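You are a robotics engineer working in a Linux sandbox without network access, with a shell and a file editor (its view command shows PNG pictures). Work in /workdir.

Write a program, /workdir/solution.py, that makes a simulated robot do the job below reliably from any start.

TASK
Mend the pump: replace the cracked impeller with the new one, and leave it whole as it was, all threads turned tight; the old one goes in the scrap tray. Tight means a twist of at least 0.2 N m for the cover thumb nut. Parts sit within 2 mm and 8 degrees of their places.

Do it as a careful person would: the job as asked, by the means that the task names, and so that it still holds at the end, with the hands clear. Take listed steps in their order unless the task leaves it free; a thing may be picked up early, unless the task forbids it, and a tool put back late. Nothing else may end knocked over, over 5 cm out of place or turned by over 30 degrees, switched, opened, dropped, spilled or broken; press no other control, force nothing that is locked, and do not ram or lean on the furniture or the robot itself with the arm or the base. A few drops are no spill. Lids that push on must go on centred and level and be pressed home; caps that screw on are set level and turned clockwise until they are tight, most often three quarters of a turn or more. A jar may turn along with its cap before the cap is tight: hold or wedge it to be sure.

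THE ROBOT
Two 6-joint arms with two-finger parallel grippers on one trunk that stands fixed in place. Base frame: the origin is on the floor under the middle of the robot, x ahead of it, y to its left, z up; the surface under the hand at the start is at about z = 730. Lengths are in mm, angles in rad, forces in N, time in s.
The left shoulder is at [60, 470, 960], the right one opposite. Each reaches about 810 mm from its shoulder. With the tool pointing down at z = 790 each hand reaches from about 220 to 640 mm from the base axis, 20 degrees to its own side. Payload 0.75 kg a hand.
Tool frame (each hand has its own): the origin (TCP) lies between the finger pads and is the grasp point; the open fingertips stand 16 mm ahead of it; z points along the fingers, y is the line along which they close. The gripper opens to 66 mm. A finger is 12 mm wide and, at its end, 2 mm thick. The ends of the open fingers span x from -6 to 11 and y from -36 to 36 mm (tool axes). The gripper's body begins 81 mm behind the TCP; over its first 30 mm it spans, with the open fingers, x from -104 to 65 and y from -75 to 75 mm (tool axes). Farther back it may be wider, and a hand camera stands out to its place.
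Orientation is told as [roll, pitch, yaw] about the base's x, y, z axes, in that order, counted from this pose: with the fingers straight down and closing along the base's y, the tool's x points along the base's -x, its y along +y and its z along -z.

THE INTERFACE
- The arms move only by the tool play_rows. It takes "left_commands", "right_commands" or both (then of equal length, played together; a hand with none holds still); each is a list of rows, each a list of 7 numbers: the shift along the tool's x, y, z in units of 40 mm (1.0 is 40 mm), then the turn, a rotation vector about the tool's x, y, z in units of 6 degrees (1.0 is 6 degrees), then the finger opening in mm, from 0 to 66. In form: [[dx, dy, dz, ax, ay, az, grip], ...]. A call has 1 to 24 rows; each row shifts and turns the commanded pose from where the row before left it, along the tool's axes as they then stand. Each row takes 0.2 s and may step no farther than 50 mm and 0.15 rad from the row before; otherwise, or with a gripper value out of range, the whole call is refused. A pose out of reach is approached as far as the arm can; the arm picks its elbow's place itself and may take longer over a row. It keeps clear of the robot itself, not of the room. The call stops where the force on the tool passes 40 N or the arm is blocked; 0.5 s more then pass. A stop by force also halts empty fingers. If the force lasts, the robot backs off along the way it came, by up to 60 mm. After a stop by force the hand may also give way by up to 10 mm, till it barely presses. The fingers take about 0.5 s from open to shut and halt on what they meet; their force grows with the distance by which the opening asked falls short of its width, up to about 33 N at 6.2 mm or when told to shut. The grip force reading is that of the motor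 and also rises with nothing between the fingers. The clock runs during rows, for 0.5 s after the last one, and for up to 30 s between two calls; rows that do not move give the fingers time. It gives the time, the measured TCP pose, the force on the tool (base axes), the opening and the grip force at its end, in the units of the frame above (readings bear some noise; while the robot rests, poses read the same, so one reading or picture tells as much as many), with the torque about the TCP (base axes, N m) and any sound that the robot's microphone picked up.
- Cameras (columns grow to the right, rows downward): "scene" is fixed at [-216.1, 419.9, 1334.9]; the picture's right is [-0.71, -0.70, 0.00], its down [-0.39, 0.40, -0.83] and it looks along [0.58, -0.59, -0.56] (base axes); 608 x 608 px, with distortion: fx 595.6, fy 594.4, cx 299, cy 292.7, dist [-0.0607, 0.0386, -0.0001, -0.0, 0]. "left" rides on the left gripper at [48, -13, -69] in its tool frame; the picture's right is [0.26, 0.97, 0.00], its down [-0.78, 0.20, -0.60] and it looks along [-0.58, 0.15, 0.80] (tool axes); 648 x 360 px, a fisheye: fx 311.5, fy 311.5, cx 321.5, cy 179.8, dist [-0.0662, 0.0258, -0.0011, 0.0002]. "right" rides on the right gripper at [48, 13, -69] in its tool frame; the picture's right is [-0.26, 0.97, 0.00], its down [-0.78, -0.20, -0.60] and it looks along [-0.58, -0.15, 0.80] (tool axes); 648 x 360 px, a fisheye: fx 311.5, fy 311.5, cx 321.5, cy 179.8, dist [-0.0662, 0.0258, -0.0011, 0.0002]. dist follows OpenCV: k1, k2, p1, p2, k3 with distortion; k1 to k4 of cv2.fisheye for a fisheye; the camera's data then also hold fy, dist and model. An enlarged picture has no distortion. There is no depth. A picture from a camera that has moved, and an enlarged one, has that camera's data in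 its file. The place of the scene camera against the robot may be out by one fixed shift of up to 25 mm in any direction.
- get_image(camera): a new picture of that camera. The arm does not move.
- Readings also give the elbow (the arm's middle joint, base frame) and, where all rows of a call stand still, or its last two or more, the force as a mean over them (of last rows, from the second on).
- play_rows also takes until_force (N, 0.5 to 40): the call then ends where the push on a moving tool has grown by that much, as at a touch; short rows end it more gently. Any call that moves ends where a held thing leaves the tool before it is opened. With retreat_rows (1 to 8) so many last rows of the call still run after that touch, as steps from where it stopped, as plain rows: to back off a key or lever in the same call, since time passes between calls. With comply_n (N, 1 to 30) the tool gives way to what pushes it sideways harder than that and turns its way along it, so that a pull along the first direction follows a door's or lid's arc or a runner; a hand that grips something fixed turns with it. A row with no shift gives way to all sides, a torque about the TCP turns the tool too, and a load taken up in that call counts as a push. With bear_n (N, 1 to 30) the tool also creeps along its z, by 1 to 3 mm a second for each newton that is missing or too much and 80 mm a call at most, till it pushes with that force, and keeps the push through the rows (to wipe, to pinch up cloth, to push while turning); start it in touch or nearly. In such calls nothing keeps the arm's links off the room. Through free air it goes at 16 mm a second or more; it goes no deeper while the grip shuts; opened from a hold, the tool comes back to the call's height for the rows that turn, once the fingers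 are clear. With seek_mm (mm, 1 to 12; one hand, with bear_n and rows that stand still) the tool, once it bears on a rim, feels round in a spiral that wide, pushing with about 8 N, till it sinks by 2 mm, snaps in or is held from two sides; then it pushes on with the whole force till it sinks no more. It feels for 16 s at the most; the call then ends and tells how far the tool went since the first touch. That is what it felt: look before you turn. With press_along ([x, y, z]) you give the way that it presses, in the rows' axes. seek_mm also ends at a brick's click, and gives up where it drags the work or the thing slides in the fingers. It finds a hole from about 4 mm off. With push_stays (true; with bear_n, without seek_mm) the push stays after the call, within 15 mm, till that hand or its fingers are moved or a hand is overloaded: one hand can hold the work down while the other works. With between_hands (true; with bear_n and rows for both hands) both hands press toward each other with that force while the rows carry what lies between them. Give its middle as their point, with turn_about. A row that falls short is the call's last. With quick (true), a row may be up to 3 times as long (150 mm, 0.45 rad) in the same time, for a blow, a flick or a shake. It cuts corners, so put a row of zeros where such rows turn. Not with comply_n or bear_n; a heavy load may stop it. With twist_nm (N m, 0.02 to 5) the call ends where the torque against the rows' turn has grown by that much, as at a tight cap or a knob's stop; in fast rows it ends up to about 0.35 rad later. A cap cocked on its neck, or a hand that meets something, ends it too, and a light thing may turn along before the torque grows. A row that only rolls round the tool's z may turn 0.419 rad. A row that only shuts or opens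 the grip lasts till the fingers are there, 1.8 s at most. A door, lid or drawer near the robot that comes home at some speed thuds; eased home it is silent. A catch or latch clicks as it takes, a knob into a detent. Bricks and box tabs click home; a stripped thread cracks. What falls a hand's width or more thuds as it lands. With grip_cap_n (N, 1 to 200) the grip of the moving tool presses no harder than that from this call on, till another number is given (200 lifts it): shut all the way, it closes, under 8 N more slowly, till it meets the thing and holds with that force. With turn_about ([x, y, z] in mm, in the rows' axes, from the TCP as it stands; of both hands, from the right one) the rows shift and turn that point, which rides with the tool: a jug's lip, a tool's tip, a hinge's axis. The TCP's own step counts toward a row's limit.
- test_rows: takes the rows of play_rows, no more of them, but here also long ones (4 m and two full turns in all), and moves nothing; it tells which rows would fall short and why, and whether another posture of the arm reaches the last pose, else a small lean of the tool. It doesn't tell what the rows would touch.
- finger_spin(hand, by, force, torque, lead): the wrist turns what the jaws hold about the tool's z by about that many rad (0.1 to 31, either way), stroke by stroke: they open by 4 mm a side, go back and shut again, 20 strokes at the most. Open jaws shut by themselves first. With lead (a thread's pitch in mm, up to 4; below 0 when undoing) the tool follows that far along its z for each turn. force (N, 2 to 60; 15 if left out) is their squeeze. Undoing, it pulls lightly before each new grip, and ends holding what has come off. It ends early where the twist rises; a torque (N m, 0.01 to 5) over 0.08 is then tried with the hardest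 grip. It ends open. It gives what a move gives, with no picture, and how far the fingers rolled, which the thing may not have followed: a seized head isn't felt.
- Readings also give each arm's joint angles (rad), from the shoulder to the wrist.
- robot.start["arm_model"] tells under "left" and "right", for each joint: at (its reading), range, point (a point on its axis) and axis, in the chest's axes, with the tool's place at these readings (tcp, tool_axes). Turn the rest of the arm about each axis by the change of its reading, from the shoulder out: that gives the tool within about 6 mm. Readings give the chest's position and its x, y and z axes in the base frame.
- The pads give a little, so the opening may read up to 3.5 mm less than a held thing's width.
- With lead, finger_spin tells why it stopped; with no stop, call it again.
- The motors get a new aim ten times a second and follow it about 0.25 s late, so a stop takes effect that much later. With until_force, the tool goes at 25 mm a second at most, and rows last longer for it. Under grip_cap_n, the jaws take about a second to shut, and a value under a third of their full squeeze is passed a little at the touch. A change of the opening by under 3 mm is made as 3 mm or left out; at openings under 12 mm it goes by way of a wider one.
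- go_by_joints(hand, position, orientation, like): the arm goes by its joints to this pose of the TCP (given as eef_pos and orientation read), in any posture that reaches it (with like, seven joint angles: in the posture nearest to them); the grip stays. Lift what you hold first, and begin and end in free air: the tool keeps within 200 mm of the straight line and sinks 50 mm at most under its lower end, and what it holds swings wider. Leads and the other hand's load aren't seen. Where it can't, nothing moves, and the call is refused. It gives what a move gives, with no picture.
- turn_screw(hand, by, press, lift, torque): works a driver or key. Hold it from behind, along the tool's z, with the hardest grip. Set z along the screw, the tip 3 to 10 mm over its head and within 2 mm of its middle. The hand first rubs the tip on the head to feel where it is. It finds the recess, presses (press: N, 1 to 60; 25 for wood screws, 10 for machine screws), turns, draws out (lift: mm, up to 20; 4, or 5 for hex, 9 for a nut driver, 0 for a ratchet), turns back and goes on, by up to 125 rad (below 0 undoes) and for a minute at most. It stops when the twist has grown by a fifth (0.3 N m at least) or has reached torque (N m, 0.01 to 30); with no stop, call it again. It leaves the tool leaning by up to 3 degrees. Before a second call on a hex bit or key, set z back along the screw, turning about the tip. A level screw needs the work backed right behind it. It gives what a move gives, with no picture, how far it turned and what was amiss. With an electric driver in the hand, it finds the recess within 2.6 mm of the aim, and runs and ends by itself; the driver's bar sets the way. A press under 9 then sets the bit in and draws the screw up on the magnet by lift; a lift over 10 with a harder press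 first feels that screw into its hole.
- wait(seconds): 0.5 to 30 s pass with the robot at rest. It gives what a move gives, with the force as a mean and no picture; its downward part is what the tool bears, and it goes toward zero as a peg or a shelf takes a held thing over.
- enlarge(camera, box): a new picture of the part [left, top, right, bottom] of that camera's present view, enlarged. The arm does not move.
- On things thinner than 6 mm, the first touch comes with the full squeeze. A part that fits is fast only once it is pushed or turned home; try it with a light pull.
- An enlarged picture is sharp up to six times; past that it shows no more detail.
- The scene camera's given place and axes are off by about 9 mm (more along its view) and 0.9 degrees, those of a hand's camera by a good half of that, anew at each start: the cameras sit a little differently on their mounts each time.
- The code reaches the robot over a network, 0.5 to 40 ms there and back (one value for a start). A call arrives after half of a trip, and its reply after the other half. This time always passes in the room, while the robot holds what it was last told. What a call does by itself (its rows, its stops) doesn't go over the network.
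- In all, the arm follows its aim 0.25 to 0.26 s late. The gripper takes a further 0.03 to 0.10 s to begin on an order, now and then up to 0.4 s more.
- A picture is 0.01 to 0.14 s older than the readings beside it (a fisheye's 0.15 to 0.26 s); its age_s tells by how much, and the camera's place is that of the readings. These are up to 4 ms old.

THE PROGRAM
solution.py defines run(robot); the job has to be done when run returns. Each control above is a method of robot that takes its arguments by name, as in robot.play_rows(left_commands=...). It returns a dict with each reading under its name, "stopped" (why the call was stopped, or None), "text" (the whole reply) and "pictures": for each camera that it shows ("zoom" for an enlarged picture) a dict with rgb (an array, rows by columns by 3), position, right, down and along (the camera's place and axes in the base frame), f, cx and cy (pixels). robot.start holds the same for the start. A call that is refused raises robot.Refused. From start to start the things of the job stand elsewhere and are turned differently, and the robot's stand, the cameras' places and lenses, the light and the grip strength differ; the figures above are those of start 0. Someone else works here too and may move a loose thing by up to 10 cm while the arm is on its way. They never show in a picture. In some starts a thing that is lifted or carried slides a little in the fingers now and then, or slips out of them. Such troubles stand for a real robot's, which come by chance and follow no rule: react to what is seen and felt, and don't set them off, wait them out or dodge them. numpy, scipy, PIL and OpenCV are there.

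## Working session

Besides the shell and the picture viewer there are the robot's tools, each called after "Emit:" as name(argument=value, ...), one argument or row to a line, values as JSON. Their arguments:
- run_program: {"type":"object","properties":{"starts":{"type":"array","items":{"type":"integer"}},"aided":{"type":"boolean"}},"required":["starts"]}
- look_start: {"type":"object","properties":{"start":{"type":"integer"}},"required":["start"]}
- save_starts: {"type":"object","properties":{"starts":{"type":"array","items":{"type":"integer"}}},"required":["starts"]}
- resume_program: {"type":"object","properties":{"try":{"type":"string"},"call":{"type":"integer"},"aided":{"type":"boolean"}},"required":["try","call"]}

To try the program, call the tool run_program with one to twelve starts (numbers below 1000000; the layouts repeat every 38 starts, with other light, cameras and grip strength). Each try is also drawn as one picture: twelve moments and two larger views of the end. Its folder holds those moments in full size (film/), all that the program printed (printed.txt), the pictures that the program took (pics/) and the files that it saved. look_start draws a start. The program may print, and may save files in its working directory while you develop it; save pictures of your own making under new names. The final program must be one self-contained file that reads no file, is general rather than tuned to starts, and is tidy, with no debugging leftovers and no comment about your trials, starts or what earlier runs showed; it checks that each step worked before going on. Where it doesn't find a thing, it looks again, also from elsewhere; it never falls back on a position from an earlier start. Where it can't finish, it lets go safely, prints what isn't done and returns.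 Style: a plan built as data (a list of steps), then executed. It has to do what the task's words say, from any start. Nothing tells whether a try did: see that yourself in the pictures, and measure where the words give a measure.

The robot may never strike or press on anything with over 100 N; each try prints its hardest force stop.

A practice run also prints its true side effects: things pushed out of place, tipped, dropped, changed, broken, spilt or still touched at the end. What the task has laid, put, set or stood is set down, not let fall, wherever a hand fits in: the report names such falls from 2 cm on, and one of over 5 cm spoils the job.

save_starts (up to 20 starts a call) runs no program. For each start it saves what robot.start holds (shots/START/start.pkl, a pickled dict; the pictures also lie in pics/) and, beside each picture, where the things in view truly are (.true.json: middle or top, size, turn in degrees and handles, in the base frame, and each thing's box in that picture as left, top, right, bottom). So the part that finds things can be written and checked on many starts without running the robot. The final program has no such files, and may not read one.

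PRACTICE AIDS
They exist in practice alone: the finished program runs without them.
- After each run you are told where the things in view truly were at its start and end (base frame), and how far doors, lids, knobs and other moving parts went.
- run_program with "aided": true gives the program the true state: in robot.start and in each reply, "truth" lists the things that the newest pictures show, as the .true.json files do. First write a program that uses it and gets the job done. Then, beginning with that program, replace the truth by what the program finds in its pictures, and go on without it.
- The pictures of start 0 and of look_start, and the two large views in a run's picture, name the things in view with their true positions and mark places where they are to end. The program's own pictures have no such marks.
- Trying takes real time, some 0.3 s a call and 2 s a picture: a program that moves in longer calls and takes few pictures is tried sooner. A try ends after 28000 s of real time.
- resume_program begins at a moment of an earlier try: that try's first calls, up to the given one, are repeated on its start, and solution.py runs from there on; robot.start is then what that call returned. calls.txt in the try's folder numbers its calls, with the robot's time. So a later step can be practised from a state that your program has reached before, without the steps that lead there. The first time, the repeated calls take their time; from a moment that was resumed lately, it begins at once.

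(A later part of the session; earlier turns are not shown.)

```bash
cd /workdir; grep -v ' spot ' runs/039_start33/dev.txt | awk '/DONE put the cracked/{f=1} /seated cover/{exit} f' | cut -c1-200 | grep -v "pump OK"
```

```text
[257 434s] DONE put the cracked impeller in the scrap tray cpu 26.9
[257 434s] choose new impeller 14.1 ('right', '(352.2,42.7,782.0 y60.0 t0.0)', 'leans', array([0.24, 0.24]))
[263 443s] r resight new impeller OK 0.92/253 arm [-0.  -0.   0.2 -0.1  0.   0. ] (366.9,-167.8,730.0 y27.4 t0.1) 
[266 446s] r resight new impeller OK 0.91/282 arm [ 0.  -0.   0.2 -0.1  0.   0. ] (367.1,-167.6,730.0 y27.5 t0.1) 
[269 450s]    settled 2 [0.53 0.02 1.18] [ 0.52 -0.23 -0.  ]
[271 454s] grip new impeller F=[-0.3, -1.8, -0.9] M=[0.2, -0.15, 0.07] open=15.3 ff=3.0 lag=[  2.   5.  -0. -18.  -6.  19.]
[275 459s] r hold new impeller 0.81/247 waist [ 2.7 -0.  11. ] change [-0.1 -0.1  0.2] (365.1,-168.0,842.7 y27.1 t0.5)  open 15.3
[275 459s] choose new impeller 13.34 ('right', '(352.2,42.7,782.0 y60.0 t0.0)', 'leans', array([0.23, 0.23]))
[280 464s] r hold new impeller 0.80/242 waist [ 3.   0.  10.9] change [ 0.  -0.2 -0.1] (353.9,43.1,825.1 y60.0 t0.6)  open 15.3
[287 473s]    settled 6 [-0.99  0.14 -0.46] [ 0.04  0.07 -0.16]
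[288 475s]   sink [ 0.6  -0.31 28.4  -0.03 -0.15 -0.23]  F=[1.8, 2.1, 2.4] M=[-0.18, 0.17, 0.0] open=15.3 ff=2.8 lag=[ 3. 13.  6.  1. -5. -1.]
[289 477s]   sink [-0.63 -0.03 24.06 -0.03  0.25 -0.17]  F=[-6.4, -10.4, -0.6] M=[0.26, -0.07, 0.0] open=15.3 ff=3.0 lag=[ 2.  9.  4.  1. -4. -0.]
[290 478s]   lower [ 3.21  0.16 23.54  0.09 -0.66 -0.13]  F=[1.5, 2.7, 5.9] M=[-0.3, 0.09, 0.02] open=15.3 ff=3.0 lag=[  3.   9.  16.  -1. -12.   1.]
[291 480s]   lower [ 3.83  0.1  20.52  0.09 -0.83 -0.12]  F=[0.9, 0.3, 1.7] M=[0.05, 0.0, 0.02] open=16.7 ff=7.2 lag=[ 3.  8. 15. -1. -7.  2.]
[292 481s]   lower [ 3.05 -0.06 18.35 -0.03 -0.72 -0.27]  F=[3.0, 6.4, 2.5] M=[-0.12, 0.1, -0.03] open=17.0 ff=4.8 lag=[ 2.  8. 11.  2. -3. -3.]
[293 483s]   lower [ 2.39  0.22 17.47 -0.03 -0.55 -0.21]  F=[1.9, 3.1, 2.6] M=[-0.14, 0.13, 0.01] open=17.0 ff=5.0 lag=[ 2. 10. 13. -1. -4. -2.]
[294 484s]   lower [ 2.38  0.04 15.46 -0.02 -0.72 -0.09]  F=[-0.6, 1.3, 0.8] M=[0.09, -0.04, -0.01] open=17.0 ff=4.9 lag=[ 1. 14.  8. -2. -8.  1.]
[295 486s]   lower [ 2.16 -0.19 14.66 -0.02 -0.72 -0.09]  F=[2.5, 4.6, 2.9] M=[-0.16, 0.09, -0.02] open=17.0 ff=5.7 lag=[ 2. 14.  6. -2.  0.  1.]
[296 487s]   lower [ 2.36 -0.1  12.57 -0.08 -0.66 -0.1 ]  F=[-2.1, -3.5, 4.2] M=[-0.27, 0.22, 0.0] open=17.0 ff=5.6 lag=[ 1. 13.  7. -0. -9. -0.]
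[297 489s]   lower [ 2.5  -0.05 12.16 -0.08 -0.72 -0.1 ]  F=[-2.3, -5.9, 3.2] M=[0.16, -0.02, 0.0] open=17.0 ff=5.8 lag=[ 1. 13.  8. -0. -7. -0.]
[298 490s]   lower [ 2.85  0.04 11.85 -0.14 -0.84 -0.17]  F=[-0.6, 1.6, 6.4] M=[-0.08, 0.08, 0.02] open=17.0 ff=5.2 lag=[ 0. 16.  9.  1. -9. -3.]
[301 494s] r hold new impeller 0.73/210 waist [3.5 0.2 9.3] change [-0.   1.8 -0. ] (352.7,43.1,819.6 y59.9 t1.3)  open 17.0
[305 499s]    settled 3 [ 0.23 -0.11 -1.06] [ 0.23 -0.06 -0.  ]
[306 501s]   sink [ 2.68  0.37 29.12  0.01 -0.6   0.03]  F=[-4.3, -9.4, 1.1] M=[0.16, -0.08, -0.03] open=17.0 ff=5.2 lag=[-1.  7.  5.  0. -6. -0.]
[307 502s]   sink [ 2.43  0.13 29.03  0.11 -0.49 -0.23]  F=[-1.0, -0.9, 2.2] M=[-0.01, 0.09, -0.02] open=17.0 ff=5.4 lag=[-0.  9.  7. -1. -8. -4.]
[310 505s] r hold new impeller 0.74/202 waist [3.7 0.3 9.1] change [ 0.2 -0.6 -0. ] (353.9,45.0,822.1 y59.8 t1.0)  open 17.0
[313 509s]    settled 2 [-0.27  0.22  1.13] [-0.27 -0.01  0.04]
[314 511s]   sink [-1.26 -0.81 27.03  0.13 -0.17 -0.45]  F=[-7.0, -11.5, 0.6] M=[0.23, -0.05, -0.02] open=17.0 ff=5.5 lag=[  1.   7.  11.  -0. -13.  -5.]
[315 512s]   sink [-0.77 -0.85 27.02 -0.04 -0.29 -0.49]  F=[-2.9, -6.4, 0.6] M=[0.22, -0.06, 0.01] open=17.0 ff=4.7 lag=[ -0.   6.  11.   4. -11.  -8.]
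[318 515s] r hold new impeller 0.76/208 waist [3.6 0.3 9.2] change [ 0.1  0.1 -0. ] (353.4,43.8,823.2 y59.6 t0.4)  open 17.0
[321 519s]    settled 2 [-0.41  0.09  1.13] [-0.26  0.19  0.03]
[322 520s]   sink [-0.64 -0.42 28.04 -0.03 -0.09 -0.03]  F=[-2.5, -3.2, 2.7] M=[-0.22, 0.1, 0.02] open=17.0 ff=6.0 lag=[ -0.  10.   8.  -3. -10.  -3.]
[323 522s]   sink [-0.31 -0.1  27.63 -0.09 -0.2   0.01]  F=[-6.8, -9.2, 2.7] M=[0.19, -0.16, -0.02] open=17.0 ff=5.1 lag=[-1. 14.  7. -2. -6. -4.]
[326 525s] r hold new impeller 0.74/200 waist [3.7 0.3 9.1] change [-0.2  0.1 -0.1] (353.2,41.5,820.5 y60.2 t0.1)  open 17.0
[330 530s]    settled 3 [ 0.32 -0.23 -0.25] [-0.    0.14  0.02]
[331 532s]   sink [-1.53 -0.29 26.47 -0.05  0.32 -0.01]  F=[-5.1, -9.0, 0.9] M=[0.23, -0.12, -0.05] open=17.0 ff=5.4 lag=[ -1.   9.  11.  -1. -12.  -0.]
[332 533s]   sink [-1.21 -0.54 25.07 -0.16  0.32  0.02]  F=[-5.8, -9.7, 0.2] M=[0.29, -0.08, -0.01] open=17.0 ff=5.1 lag=[ -2.   9.  12.   1. -10.  -1.]
[333 535s]   lower [ 1.2  -0.08 24.31  0.   -0.03 -0.04]  F=[-4.7, -9.9, 2.6] M=[-0.29, 0.16, 0.0] open=17.0 ff=5.1 lag=[ -1.   6.  18.   3. -25.  -1.]
[334 536s]   lower [ 3.42  0.04 24.55  0.11 -0.49 -0.18]  F=[-1.4, -2.7, 7.8] M=[-0.41, 0.19, 0.05] open=17.3 ff=5.8 lag=[ -1.   8.  23.   1. -24.  -3.]
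[337 539s] r hold new impeller 0.75/202 waist [4.  0.3 8.9] change [0.1 3.5 0.2] (352.3,44.2,820.3 y59.7 t3.1)  open 17.0
[344 548s]    settled 6 [-0.44 -0.42 -0.94] [-0.08 -0.08  0.  ]
[345 550s]   sink [ 0.09 -0.99 29.   -0.16 -0.22 -0.16]  F=[1.7, 3.1, 2.0] M=[-0.2, 0.18, -0.02] open=17.0 ff=5.6 lag=[ 2. 14.  5.  1. -6. -5.]
[346 551s]   sink [-0.32 -0.97 28.51 -0.16 -0.16 -0.16]  F=[0.1, 0.3, 2.7] M=[-0.17, 0.16, 0.01] open=17.0 ff=5.5 lag=[ 2. 13.  4.  1. -5. -6.]
[349 554s] r hold new impeller 0.81/194 waist [3.7 0.2 9.2] change [-0.1  1.2  0. ] (352.4,41.7,820.9 y59.8 t1.1)  open 17.0
[353 559s]    settled 3 [ 0.27 -0.34 -1.35] [-0.29  0.04 -0.  ]
[354 561s]   sink [-0.08 -0.46 26.99 -0.03 -0.61  0.06]  F=[-5.9, -8.0, 1.7] M=[0.09, -0.1, 0.0] open=17.0 ff=5.4 lag=[-2. 13.  2. -2. -6. -4.]
[355 562s]   sink [ 0.02 -0.58 27.8  -0.03 -0.5   0.06]  F=[0.8, 0.9, 2.3] M=[-0.19, 0.18, 0.01] open=17.0 ff=5.5 lag=[ -1.  11.   7.  -2. -12.  -4.]
[358 565s] r hold new impeller 0.85/191 waist [3.7 0.2 9.3] change [ 0.   0.1 -0.1] (353.6,41.4,820.6 y60.2 t0.7)  open 17.0
[364 572s]    settled 5 [ 0.19 -0.36  0.25] [ 0.18 -0.2   0.1 ]
[365 574s]   sink [ 1.31  0.44 29.25  0.16 -0.1   0.04]  F=[-3.8, -5.1, 3.7] M=[-0.08, 0.09, -0.01] open=17.0 ff=5.1 lag=[-1. 19. -6. -4. -3.  1.]
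[366 576s]   sink [ 1.86  0.31 29.05  0.16 -0.1   0.16]  F=[-5.4, -9.4, 2.6] M=[0.22, -0.1, -0.02] open=17.0 ff=5.5 lag=[ 0. 20. -2. -5. -4.  4.]
[369 579s] r hold new impeller 0.83/190 waist [3.7 0.2 9.3] change [ 0.1 -0.6 -0. ] (355.4,45.3,820.3 y60.0 t0.5)  open 17.0
[376 587s]    settled 6 [ 0.32 -0.01 -0.5 ] [ 0.18 -0.04 -0.03]
[377 589s]   sink [-0.39  0.27 25.95  0.18  0.03  0.11]  F=[-2.3, -4.8, 3.1] M=[-0.21, 0.19, -0.03] open=17.0 ff=4.8 lag=[ 2. 16.  1. -5. -3.  5.]
[378 590s]   lower [-0.02  0.06 19.97  0.18  0.09  0.  ]  F=[-1.3, -3.2, 3.0] M=[-0.16, 0.11, 0.0] open=17.0 ff=5.3 lag=[  5.   8.  15.  -7. -17.   4.]
[379 592s]   lower [ 0.55  0.27 14.97  0.18  0.03  0.07]  F=[1.8, 1.2, 2.7] M=[-0.25, 0.16, -0.02] open=17.0 ff=5.0 lag=[  5.   8.  18.  -7. -19.   5.]
[380 593s]   lower [0.37 0.25 9.7  0.07 0.15 0.03]  F=[2.2, 1.5, 1.0] M=[-0.2, 0.11, 0.01] open=17.0 ff=4.8 lag=[  4.   7.  20.  -4. -22.   2.]
[381 595s]   lower [-0.08  0.23  4.21  0.08  0.09  0.1 ]  F=[0.4, -1.1, 1.8] M=[-0.2, 0.12, -0.07] open=17.0 ff=5.1 lag=[  4.   9.  15.  -5. -18.   4.]
[382 596s]   lower [0.39 0.25 1.01 0.08 0.03 0.1 ]  F=[0.1, -1.5, 8.2] M=[-0.22, 0.15, 0.02] open=17.0 ff=5.2 lag=[  4.  12.  18.  -5. -23.   4.]
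[383 598s]   lower [0.3  0.2  0.81 0.08 0.03 0.1 ]  F=[-0.5, -0.9, 9.0] M=[-0.26, 0.15, 0.03] open=17.0 ff=5.3 lag=[  4.  13.  18.  -5. -25.   4.]
[384 599s]   lower [0.39 0.25 0.71 0.07 0.03 0.04]  F=[-4.1, -8.6, 9.0] M=[-0.27, 0.13, -0.02] open=17.0 ff=5.1 lag=[  4.  16.  20.  -4. -29.   3.]
[388 603s] r seated new impeller [0.14 0.16 0.3  0.18 0.07 0.14] OK 0.61/175 arm [ 0.  0.  0.  0. -0. -0.] (352.1,42.9,782.3 y60.1 t0.2) 
[388 603s] DONE fit the new impeller cpu 30.14
[388 603s] choose cover 10.29 ('right', '(352.2,42.7,810.0 y-0.0 t0.0)', 'leans', array([0.12, 0.12]))
[392 609s] r resight cover OK 0.94/180 arm [ 0.  -0.   0.4  0.1 -0.  -0. ] (271.9,-195.8,730.2 y60.1 t0.0) 
[395 611s] r pump no 0.76/49 arm [-0.   0.   0.1 -0.   0.  -0. ]  
[395 611s] r resight cover OK 0.93/195 arm [ 0.  -0.   0.2  0.  -0.  -0. ] (271.6,-195.8,730.2 y60.2 t0.0) 
[397 614s]    settled 1 [-0.49 -0.74  0.28] [-0.25  0.27  0.01]
[398 616s] grip cover F=[1.5, 0.4, 0.8] M=[-0.28, 0.26, 0.09] open=28.6 ff=33.0 lag=[ -0.  -0.   6. -10.  -8.   4.]
[402 621s] r hold cover 0.75/194 waist [ 2.6 -0.  11.4] change [-0.1  0.3  0.1] (273.7,-193.6,844.4 y60.0 t0.5)  open 28.6
[402 621s] choose cover 9.2 ('right', '(352.2,42.7,810.0 y-0.0 t0.0)', 'leans', array([0.12, 0.12]))
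[405 624s] r hold cover 0.86/148 waist [ 3.3 -0.1 11.3] change [0.2 0.2 0.3] (296.2,55.6,839.2 y-0.5 t1.1)  open 28.6
[410 629s] r hold cover 0.96/155 waist [ 3.5 -0.1 11.4] change [-0.3 -0.4 -0.3] (350.6,40.6,836.7 y0.5 t0.4)  open 28.6
[410 629s] r pump no 0.86/41 arm [ 0.   0.1 -0.1 -0.   0.  -0. ]  
[412 632s]    settled 1 [ 0.24  0.16 -0.17] [ 0.26 -0.23  0.1 ]
[413 634s]   sink [ 0.6   1.45 16.85  0.2   0.02  0.14]  F=[-7.6, -14.2, 2.3] M=[0.31, -0.04, -0.02] open=28.6 ff=33.3 lag=[  5.  11.  10.  -5. -10.   3.]
[414 636s]   sink [ 0.55  1.28 16.67  0.06 -0.07  0.01]  F=[-6.3, -13.7, 3.5] M=[0.29, -0.03, 0.03] open=28.6 ff=33.0 lag=[  4.  14.  11.  -2. -12.  -1.]
[417 638s] r hold cover 0.95/151 waist [ 3.4 -0.1 11.3] change [ 0.   0.2 -0.1] (351.6,43.8,832.2 y-0.0 t0.5)  open 28.6
[417 638s] r pump no 0.75/42 arm [ 0.1  0.3 -0.1 -0.1  0.  -0. ]  
[423 645s]    settled 5 [-0.2  -0.29 -0.96] [ 0.09 -0.2  -0.1 ]
[424 647s]   sink [ 0.37  0.09 14.46 -0.29 -0.12 -0.05]  F=[-0.4, -2.0, -0.3] M=[0.14, 0.01, -0.03] open=28.6 ff=32.7 lag=[ 2.  4. 12. -0. -7.  1.]
[425 649s]   sink [-0.55 -0.67 10.01 -0.57 -0.04  0.01]  F=[4.4, 7.7, 0.8] M=[-0.15, 0.17, 0.05] open=28.6 ff=32.9 lag=[ 1.  2.  5.  1. -1.  1.]
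[426 650s]   lower [ 0.13  1.    6.1   0.13 -0.1   0.1 ]  F=[1.7, 3.4, 1.7] M=[-0.28, 0.1, -0.02] open=28.6 ff=32.9 lag=[ -2.  -2.  17.  -2. -13.  -1.]
[427 652s]   lower [-0.49  0.06  1.92  0.13 -0.09  0.22]  F=[2.3, 4.6, 0.3] M=[-0.22, 0.08, 0.01] open=28.6 ff=33.2 lag=[-2.  4.  6. -2. -7.  2.]
[428 653s]   lower [-0.47  0.55  0.33  0.12  0.09  0.13]  F=[-6.3, -10.5, -0.3] M=[-0.22, 0.02, -0.05] open=28.6 ff=32.8 lag=[ -1.   2.   9.  -5. -16.   1.]
```

```bash
cd /workdir; ls; wc -l src/*.py; cat src/a_geom.py src/b_shapes.py src/c_pics.py
```

```text
an1.py
an2.py
an3.py
ba.py
build.py
cases.pkl
d_models_old.py
devtools.py
dv.py
e1.py
e10.py
e11.py
e12.py
e13.py
e14.py
e15.py
e16.py
e17.py
e2.py
e3.py
e4.py
e5.py
e6.py
e7.py
e8.py
e9.py
ed.py
final_v4.py
fit1.pkl
fit2.pkl
lib0.py
mkstate.py
mont.py
mount_src.pkl
mount_src_v7.pkl
o1.txt
o2.txt
pics
res_a.pkl
res_base.pkl
rs.sh
runs
shots
sim.py
sim_all.txt
solution.py
src
src_v0
src_v1
src_v2
src_v3
src_v4
src_v5
src_v6
src_v7
src_v8
src_v9
start0
t1.py
t10.py
t11.py
t12.py
t13.py
t14.py
t15.py
t16.py
t17.py
t18.py
t19.py
t2.py
t20.py
t21.py
t22.py
t23.py
t24.py
t25.py
t3.py
t30.py
t31.py
t32.py
t4.py
t40.py
t41.py
t42.py
t43.py
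t44.py
t45.py
t46.py
t46a.py
t47.py
t48.py
t5.py
t50.py
t6.py
t7.py
t8.py
t9.py
tab.py
v
vis0.py
x1.py
x2.py
x3.py
x4.py
x_drop.py
x_seek.py
x_tail3.py
x_tail4.py
z.pkl
  107 src/a_geom.py
   94 src/b_shapes.py
  234 src/c_pics.py
  222 src/d_models.py
  292 src/e_arm.py
  310 src/f_scene.py
  384 src/g_job.py
   47 src/h_plan.py
 1690 total
import copy
from contextlib import suppress
from dataclasses import dataclass
from itertools import islice

import cv2
import numpy as np
from scipy.ndimage import gaussian_filter1d
from scipy.optimize import least_squares
from scipy.spatial import ConvexHull
from scipy.spatial.transform import Rotation

# ---------------------------------------------------------------- poses

UP = np.array([0.0, 0.0, 1.0])
FINGERS_DOWN = np.diag([-1.0, 1.0, -1.0])
WRIST = 200.0               # how far the wrist is behind the TCP


def turn(vector):
    return Rotation.from_rotvec(vector).as_matrix()


def turn_of(matrix):
    return Rotation.from_matrix(matrix[:3, :3]).as_rotvec()


def frame(place=(0, 0, 0), axes=None):
    pose = np.eye(4)
    pose[:3, 3] = place
    if axes is not None:
        pose[:3, :3] = axes
    return pose


def upright(place, yaw=0.0):
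    return frame(place, turn(UP * yaw))


def tipped(tilt):
    return frame(axes=turn([0, tilt, 0]))


def nudge(six):
    """The pose that shifts by six[:3] and turns by six[3:]."""
    return frame(six[:3], turn(six[3:]))


def six_of(pose):
    return np.r_[pose[:3, 3], turn_of(pose)]


def inv(pose):
    return frame(-pose[:3, :3].T @ pose[:3, 3], pose[:3, :3].T)


def carry(pose, points):
    return np.asarray(points, float) @ pose[:3, :3].T + pose[:3, 3]


def carry_each(poses, points):
    return points @ poses[:, :3, :3].swapaxes(1, 2) + poses[:, None, :3, 3]


def raised(pose, height):
    return frame(UP * height) @ pose


def unit(v):
    return v / (np.linalg.norm(v, axis=-1, keepdims=True) + 1e-12)


def yaw_of(pose):
    return np.arctan2(-pose[..., 0, 1], pose[..., 1, 1])


def tilt_of(pose):
    return np.arccos(np.clip(pose[..., 2, 2], -1, 1))


def wrap(angle, period=2 * np.pi):
    return (angle + period / 2) % period - period / 2


def around(point, reach):
    """An area, as its two corners."""
    return point[:2] + np.outer([-1, 1], np.broadcast_to(reach, 2))


def inside(points, area):
    return np.all((points[..., :2] >= area[0]) & (points[..., :2] <= area[1]), -1)


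def spread(mm, degrees):
    """Standard deviations of a pose, from one or three lengths and angles."""
    return np.r_[np.broadcast_to(mm, 3), np.radians(np.broadcast_to(degrees, 3))]


def pointing_down(place, yaw, lean=0.0):
    """A tool pose with the fingers down, or leaning forward about their closing line."""
    return upright(place, yaw) @ tipped(-lean) @ frame(axes=FINGERS_DOWN)


def wrist_of(tool):
    return tool[..., :3, 3] - WRIST * tool[..., :3, 2]


# ---------------------------------------------------------------- shapes

# Steel looks grey or glares, a mirror may look like anything, shade is darker than what is round it, busy is uneven.
GREY, BRASS, BLUE, RED, DARK, STEEL, MIRROR, SHADE, BUSY, LIGHT = range(10)


def circle(radius, at=(0, 0), sides=32):
    angles = (np.arange(sides) + 0.5) * 2 * np.pi / sides
    return np.c_[np.cos(angles), np.sin(angles)] * radius + at


def hull(*outlines):
    points = np.vstack(outlines)
    return points[ConvexHull(points).vertices]


def oblong(half_x, half_y, radius):
    return hull(*[circle(radius, (sx * (half_x - radius), sy * (half_y - radius)), 12)
                  for sx in (-1, 1) for sy in (-1, 1)])


class Solid:
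    """A convex solid between two outlines, with points sampled along its edges."""

    def __init__(self, colour, outline, low, high, top=None, pose=np.eye(4), sure=1.0, step=1.5, bore=None):
        """sure: the weight of its edges; bore: the radius and floor of a hole down the z axis."""
        count = len(outline)
        a = carry(pose, np.c_[outline, np.full(count, low)])
        b = carry(pose, np.c_[outline if top is None else top, np.full(count, high)])
        a2, b2 = np.roll(a, -1, 0), np.roll(b, -1, 0)
        sides = unit(np.cross(a2 - a, b - a))
        lid = np.tile(pose[:3, 2], (count, 1))
        self.colour, self.bore, self.middle = colour, bore, np.mean([a, b], (0, 1))
        self.radius = np.linalg.norm([a, b] - self.middle, axis=2).max()
        self.normals = np.vstack([sides, lid[0], -lid[0]])
        self.offsets = np.sum(self.normals * np.vstack([a, b[0], a[0]]), 1)
        edges = zip(np.vstack([a, b, a]), np.vstack([a2, b2, b]), np.vstack([sides] * 3),
                    np.vstack([-lid, lid, np.roll(sides, 1, 0)]))
        samples = []
        for start, end, face1, face2 in edges:
            length = np.linalg.norm(end - start)
            n = max(1, round(length / step))
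            for k in range(n):
                samples.append(np.r_[start + (end - start) * (k + 0.5) / n, (end - start) / length,
                                     face1, face2, sure * length / n / step])
        self.samples = np.array(samples)

    def may_meet(self, origin, rays):
        """Which of the rays pass through the ball round this solid."""
        away = self.middle - origin
        tangent = away @ away - self.radius ** 2
        return np.flatnonzero(rays @ away > (tangent ** 0.5 if tangent > 0 else -np.inf))

    def cast(self, origin, rays):
        """The distance along each ray to this solid (infinite where it misses)."""
        slope = self.normals @ rays.T
        slope[np.abs(slope) < 1e-9] = 1e-9
        reach = (self.offsets - self.normals @ origin)[:, None] / slope
        enter = np.where(slope < 0, reach, -np.inf).max(0)
        leave = np.where(slope > 0, reach, np.inf).min(0)
        if self.bore:
            radius, floor = self.bore
            a, b, c = np.sum(rays[:, :2] ** 2, 1) + 1e-9, rays[:, :2] @ origin[:2], origin[:2] @ origin[:2]
            half = np.sqrt(np.maximum(b * b - a * (c - radius ** 2), 0)) / a
            beyond = np.minimum(half - b / a, (floor - origin[2]) / np.minimum(rays[:, 2], -1e-9))
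            enter = np.where(np.abs(enter + b / a) < half, beyond, enter)
        return np.where((enter < leave) & (enter > 0), enter, np.inf)


def placed(solids, pose):
    """Copies of solids, moved (or squashed) by a matrix."""
    copies, back = [copy.copy(solid) for solid in solids], np.linalg.inv(pose)[:3, :3]
    for solid in copies:
        points, ways, face1, face2, sure = np.split(solid.samples, [3, 6, 9, 12], 1)
        solid.samples = np.c_[carry(pose, points), ways @ pose[:3, :3].T, unit(face1 @ back), unit(face2 @ back), sure]
        solid.middle, solid.normals = carry(pose, solid.middle), solid.normals @ back
        solid.offsets = solid.offsets + solid.normals @ pose[:3, 3]
    return copies


def cast(bodies, rays):
    """Distance to, and colour of, what rays from a camera meet among (solids, pose) pairs."""
    distance, colour = np.full(len(rays), np.inf), np.full(len(rays), GREY)
    for solids, pose in bodies:
        origin, local = inv(pose)[:3, 3], rays @ pose[:3, :3]
        for solid in solids:
            aimed = solid.may_meet(origin, local)
            if len(aimed):
                hit = solid.cast(origin, local[aimed])
                nearer = hit < distance[aimed]
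                distance[aimed[nearer]], colour[aimed[nearer]] = hit[nearer], solid.colour
    return distance, colour


# ---------------------------------------------------------------- pictures


def ramp(x, low, high):
    return np.clip((x - low) / (high - low), 0, 1)


class Picture:
    """A white-balanced picture, its lens, and how much each pixel shows of each colour."""

    def __init__(self, data):
        self.pose = frame(data["position"], Rotation.from_matrix(
            np.c_[data["right"], data["down"], data["along"]]).as_matrix())
        self.focal = np.array([data["f"], data.get("fy", data["f"])])
        self.centre = np.array([data["cx"], data["cy"]]) - 0.5
        self.size = np.array(data["rgb"].shape[1::-1])
        self.slants = np.linspace(0, 1.35, 1400)
        k = data.get("dist", np.zeros(4))
        if data.get("model") == "fisheye":
            self.radii = self.slants * np.polyval([k[3], k[2], k[1], k[0], 1], self.slants ** 2)
        else:
            self.radii = np.tan(self.slants) * np.polyval([k[1], k[0], 1], np.tan(self.slants) ** 2)
        self.rgb = self.balance(data["rgb"].astype(np.float32))
        r, g, b = np.moveaxis(cv2.GaussianBlur(self.rgb, (0, 0), 0.7), 2, 0)
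        top = np.maximum(np.maximum(r, g), b)
        red = ramp((r - g) / (top + 0.1), 0.42, 0.58) * ramp((g - b) / (top + 0.1), 0.25, 0.12)
        brass = ramp((np.minimum(r, g) - b) / (top + 0.1), 0.12, 0.3) * (1 - red)
        blue = ramp((b - r) / (top + 0.1), 0.12, 0.3)
        plain = np.clip(1 - red - brass - blue, 0, 1)
        dark = plain * ramp(top, 0.42, 0.22)
        shade = ramp(top / (cv2.dilate(top, np.ones((19, 19))) + 0.01), 0.9, 0.5)
        busy = ramp(cv2.blur(np.abs(top - cv2.blur(top, (7, 7))), (5, 5)), 0.01, 0.04)
        steel = plain - dark
        grey = steel * ramp(cv2.blur(np.float32(data["rgb"].max(2)), (3, 3)), 252, 240)
        self.colours = np.dstack([grey, brass, blue, red, dark, steel, steel, shade, busy, top])
        self.blurred = cv2.GaussianBlur(self.colours, (0, 0), 1.5)
        self.has_pump = False

    @staticmethod
    def balance(rgb):
        """Scale the channels so that the commonest near-grey, the bench, becomes 1."""
        pixels = cv2.blur(rgb, (5, 5))[::4, ::4].reshape(-1, 3) + 1
        top = pixels.max(1)
        pixels = pixels[(top > 70) & (top < 250) & (pixels.min(1) > 0.68 * top)]
        if len(pixels) < 50:
            return rgb / 180
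        tints = np.log(pixels[:, [0, 2]] / pixels[:, [1]])
        votes, red, blue = np.histogram2d(*tints.T, 40, [[-0.4, 0.4]] * 2)
        i, j = np.unravel_index(cv2.GaussianBlur(votes, (0, 0), 1.5).argmax(), votes.shape)
        near = np.linalg.norm(tints - [red[i] + 0.01, blue[j] + 0.01], axis=1) < 0.08
        return rgb / np.median(pixels[near], 0).astype(np.float32)

    def project(self, points):
        """Pixels of points given in the camera's frame."""
        aside = np.linalg.norm(points[..., :2], axis=-1, keepdims=True) + 1e-9
        radius = np.interp(np.arctan2(aside, points[..., 2:]), self.slants, self.radii)
        return points[..., :2] / aside * radius * self.focal + self.centre

    def rays(self, pixels):
        flat = (np.asarray(pixels, float) - self.centre) / self.focal
        radius = np.linalg.norm(flat, axis=-1, keepdims=True) + 1e-9
        slant = np.interp(radius, self.radii, self.slants)
        return np.concatenate([flat / radius * np.sin(slant), np.cos(slant)], -1)

    def shows(self, pixels, margin=3):
        inside = np.all((pixels >= margin) & (pixels <= self.size - 1 - margin), -1)
        return inside & (np.linalg.norm((pixels - self.centre) / self.focal, axis=-1) < 1.02)

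    @staticmethod
    def read(image, pixels):
        """Values of an image at a rows-by-columns grid of pixels."""
        pixels = pixels.astype(np.float32)
        return cv2.remap(image, pixels[..., 0], pixels[..., 1], cv2.INTER_LINEAR, None, cv2.BORDER_REPLICATE)


class Outline:
    """The edges of a body that a picture should show, with the colours on their two sides."""

    def __init__(self, picture, solids, pose, others=()):
        samples = np.vstack([solid.samples for solid in solids])
        points = carry(pose, samples[:, :3])
        sight = unit(points) @ pose[:3, :3]
        front1, front2 = (np.sum(samples[:, k:k + 3] * sight, 1) < 0 for k in (6, 9))
        crease = np.sum(samples[:, 6:9] * samples[:, 9:12], 1) < 0.8
        keep = ((front1 != front2) | (front1 & crease)) & (samples[:, 12] > 0)
        keep &= picture.shows(picture.project(points), -40)
        samples, points = samples[keep], points[keep]
        pixels = picture.project(points)
        along = picture.project(points + 0.1 * samples[:, 3:6] @ pose[:3, :3].T) - pixels
        normals = unit(along) @ [[0, 1], [-1, 0]]
        bodies = [(solids, pose), *others]
        open_view = cast(bodies, unit(points))[0] > np.linalg.norm(points, axis=1) - 0.4
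        inner, outer = (cast(bodies, picture.rays(pixels + side * normals))[1] for side in (-1.5, 1.5))
        keep = open_view & (inner != outer)
        self.points, self.pixels, self.normals = samples[keep, :3], pixels[keep], normals[keep]
        self.inner, self.outer = inner[keep], outer[keep]
        low, high = np.minimum(self.inner, self.outer), np.maximum(self.inner, self.outer)
        self.vague = (high == MIRROR) | ((high == STEEL) & (low == GREY))
        self.weights = np.minimum(np.linalg.norm(along[keep], axis=1) * 5, 1) * samples[keep, 12]

    def evidence(self, picture, pixels, reach):
        """How well each place across each edge looks like that edge."""
        offsets = np.arange(-reach - 4, reach + 4.1, 0.5)
        lines = pixels[:, None] + offsets[:, None] * self.normals[:, None]
        aside = self.normals[:, None] @ [[0, 1], [-1, 0]]
        profile = sum(picture.read(picture.rgb, lines + k * aside) for k in (-1, 0, 1)) / 3
        light = np.clip(profile.max(2).mean(1, keepdims=True), 0.25, 1)
        slope = np.linalg.norm(gaussian_filter1d(profile, 1.6, 1, order=1), axis=2) / light
        colours, rows = picture.read(picture.colours, lines), np.arange(len(pixels))
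        contrast = colours[rows, :, self.inner] - colours[rows, :, self.outer]
        contrast = gaussian_filter1d(contrast, 1.5, 1)
        match = np.clip((contrast[:, :-8] - contrast[:, 8:])[:, 4:-4] / 1.2, 0, 1)
        match[self.vague] = 0.5 + match[self.vague] / 2
        return offsets[8:-8], slope[:, 8:-8], match * picture.shows(lines[:, 8:-8])

    def find(self, picture, pixels, reach):
        """The offset across each edge at which the picture shows it, and how clearly."""
        offsets, slope, match = self.evidence(picture, pixels, reach)
        left, mid, right = slope[:, :-2], slope[:, 1:-1], slope[:, 2:]
        clear = np.sqrt(np.minimum(mid / 0.08, 1)) * match[:, 1:-1] * ((mid >= left) & (mid > right))
        best = (clear * mid ** 0.3 * np.exp(-0.7 * (offsets[1:-1] / reach) ** 2)).argmax(1)
        left, mid, right, clear = (a[np.arange(len(best)), best] for a in (left, mid, right, clear))
        return offsets[1:-1][best] + 0.25 * np.clip((right - left) / (2 * mid - left - right + 1e-9), -1, 1), clear


def slid(picture, solids, pose, others=(), radius=60):
    """How well a body's colours can be laid on the picture's by swinging it about the camera, and that pose."""
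    edges = Outline(picture, solids, pose, others)
    shown = picture.shows(edges.pixels)
    if not shown.any():
        return 0.0, pose
    steps = np.arange(-radius, radius + 1, 2.0)
    shifts = np.stack(np.meshgrid(steps, steps), -1).reshape(-1, 2)
    inner, outer = ((edges.pixels + side * 3 * edges.normals)[:, None] + shifts for side in (-1, 1))
    rows, step = np.arange(len(inner)), picture.read(picture.blurred, inner) - picture.read(picture.blurred, outer)
    score = np.maximum(step[rows, :, edges.inner] - step[rows, :, edges.outer], 0)
    score += edges.vague[:, None] * np.minimum(np.abs(step[..., LIGHT]) / 0.25, 1)
    score = edges.weights @ (score * picture.shows(inner) * picture.shows(outer)) / (edges.weights.sum() + 20)
    middle = edges.pixels[shown].mean(0)
    swing = np.cross(picture.rays(middle), picture.rays(middle + shifts[score.argmax()]))
    return score.max(), frame(axes=turn(swing)) @ pose


def colours_agree(picture, solids, pose, others):
    """Whether a body's colours explain the picture clearly better than those of what would show without it."""
    pixels = picture.project(carry(pose, np.vstack([solid.samples[::5, :3] for solid in solids])))
    pixels = np.stack(np.meshgrid(*np.linspace(pixels.min(0), pixels.max(0), 24).T), -1).reshape(-1, 2)
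    (near, own), (far, other) = (cast(bodies, picture.rays(pixels)) for bodies in ([(solids, pose)], others))
    telling = (near < far) & (own != other) & picture.shows(pixels)
    telling &= (own < STEEL) | np.isin(other, (BRASS, BLUE, RED))
    seen, rows = picture.read(picture.colours, pixels[None])[0], np.arange(len(pixels))
    return np.sum((seen[rows, own] - seen[rows, other] - 0.2) * telling) > -3


def depth_of(picture, bodies):
    """How far the bodies are at every fourth pixel, with their outlines a little widened."""
    pixels = np.stack(np.meshgrid(*[np.arange(0, size, 4) for size in picture.size]), -1)
    depth = cast(bodies, picture.rays(pixels.reshape(-1, 2)))[0].reshape(pixels.shape[:2])
    return cv2.erode(np.float32(np.minimum(depth, 1000)), np.ones((2, 2)))


def plan_view(picture, depth, points, colour):
    """How much of a colour the picture shows at a grid of points, and which of them nothing known hides."""
    pixels = picture.project(points)
    shown = picture.shows(pixels) & (picture.read(depth, pixels / 4) > np.linalg.norm(points, axis=-1) - 25)
    return picture.read(np.ascontiguousarray(picture.colours[..., colour]), pixels) * shown, np.float32(shown)


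def likely_places(picture, camera, depth, marks, area, level):
    """Places in an area, the likeliest first, where rings of colour lie as a thing's marks say."""
    rim, size = max(mark[3] for mark in marks), marks[0][3]
    x, y = (np.arange(low - rim, high + rim, 2.0) for low, high in np.transpose(area))
    places = np.stack(np.meshgrid(x, y, [level], indexing="ij"), -1)[:, :, 0]
    fault = 0
    for colour, height, inner, outer, least, most in marks:
        layer, shown = plan_view(picture, depth, carry(inv(camera), places + UP * height), colour)
        steps = np.arange(-(outer // 2), outer // 2 + 1) * 2
        radii = np.hypot(*np.meshgrid(steps, steps))
        ring = np.float32((radii >= inner) & (radii <= outer))
        layer, shown = (cv2.filter2D(image, -1, ring / ring.sum()) for image in (layer, shown))
        share = layer / (shown + 1e-3)
        fault = fault + np.maximum(least - share, 0) + np.maximum(share - most, 0) + np.maximum(0.5 - shown, 0)
    overhead = unit(camera[:3, 3] - places)[..., 2] > 0.6
    score = cv2.GaussianBlur(np.exp(-6 * fault), (0, 0), size / 8 + 0.3) * inside(places, area) * overhead
    while score.max() > 0.08:
        place = places[np.unravel_index(score.argmax(), score.shape)]
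        score[np.linalg.norm(places - place, axis=2) < size + 15] = 0
        yield place


class Fit:
    """The pose of a body in a camera's frame that best lays its edges on the picture's."""

    def __init__(self, picture, solids, guess, doubt, others=(), about=np.eye(4), reaches=(8, 5, 3, 2), start=None):
        """doubt: how far the guess may be out, along the axes of the frame about (body's frame)."""
        self.pose, self.support, self.seen = guess if start is None else start, 0.0, 0.0
        prior = self.information = np.linalg.inv(doubt if doubt.ndim == 2 else np.diag(doubt ** 2))
        six = six_of(inv(guess @ about) @ self.pose @ about)

        def moved(change):
            return guess @ about @ nudge(change) @ inv(about)

        for reach in reaches:
            edges = Outline(picture, solids, self.pose, others)
            self.edges = edges  #D
            if len(edges.points) < 5:
                break
            offsets, clear = edges.find(picture, edges.pixels, reach)
            targets = np.sum(edges.pixels * edges.normals, 1) + offsets

            def across(change):
                return np.sum(picture.project(carry(moved(change), edges.points)) * edges.normals, 1)

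            now = across(six)
            slopes = np.stack([(across(six + step) - now) / step.sum() for step in np.diag(spread(0.01, 0.01))], 1)
            change = np.zeros(6)
            for scale in np.geomspace(reach, max(reach / 5, 0.6), 8):
                misses = targets - now - slopes @ change
                weights = edges.weights * clear / (1 + (misses / scale) ** 2) ** 2 / max(scale, 1.5) ** 2
                self.information = prior + slopes.T @ (weights[:, None] * slopes)
                change = np.linalg.solve(self.information, slopes.T @ (weights * (targets - now)) - prior @ six)
            six = six + change
            self.pose = moved(six)
            self.misses, self.clear = misses, clear  #D
            found = (clear > 0.25) & (np.abs(misses) < 1.2) & picture.shows(edges.pixels)
            lit = picture.read(picture.blurred, edges.pixels[None])[0, :, LIGHT] > 0.25
            self.seen = edges.weights @ (np.where(found | lit, 1, 0.3) * picture.shows(edges.pixels))
            self.support = edges.weights @ found / max(self.seen, 1)
        self.doubt = np.linalg.inv(self.information)
        self.merit = self.support ** 2 * self.seen
        self.good = self.support > 0.45 and self.seen > 30
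        self.sure = self.support > 0.58 and self.seen > 55
```

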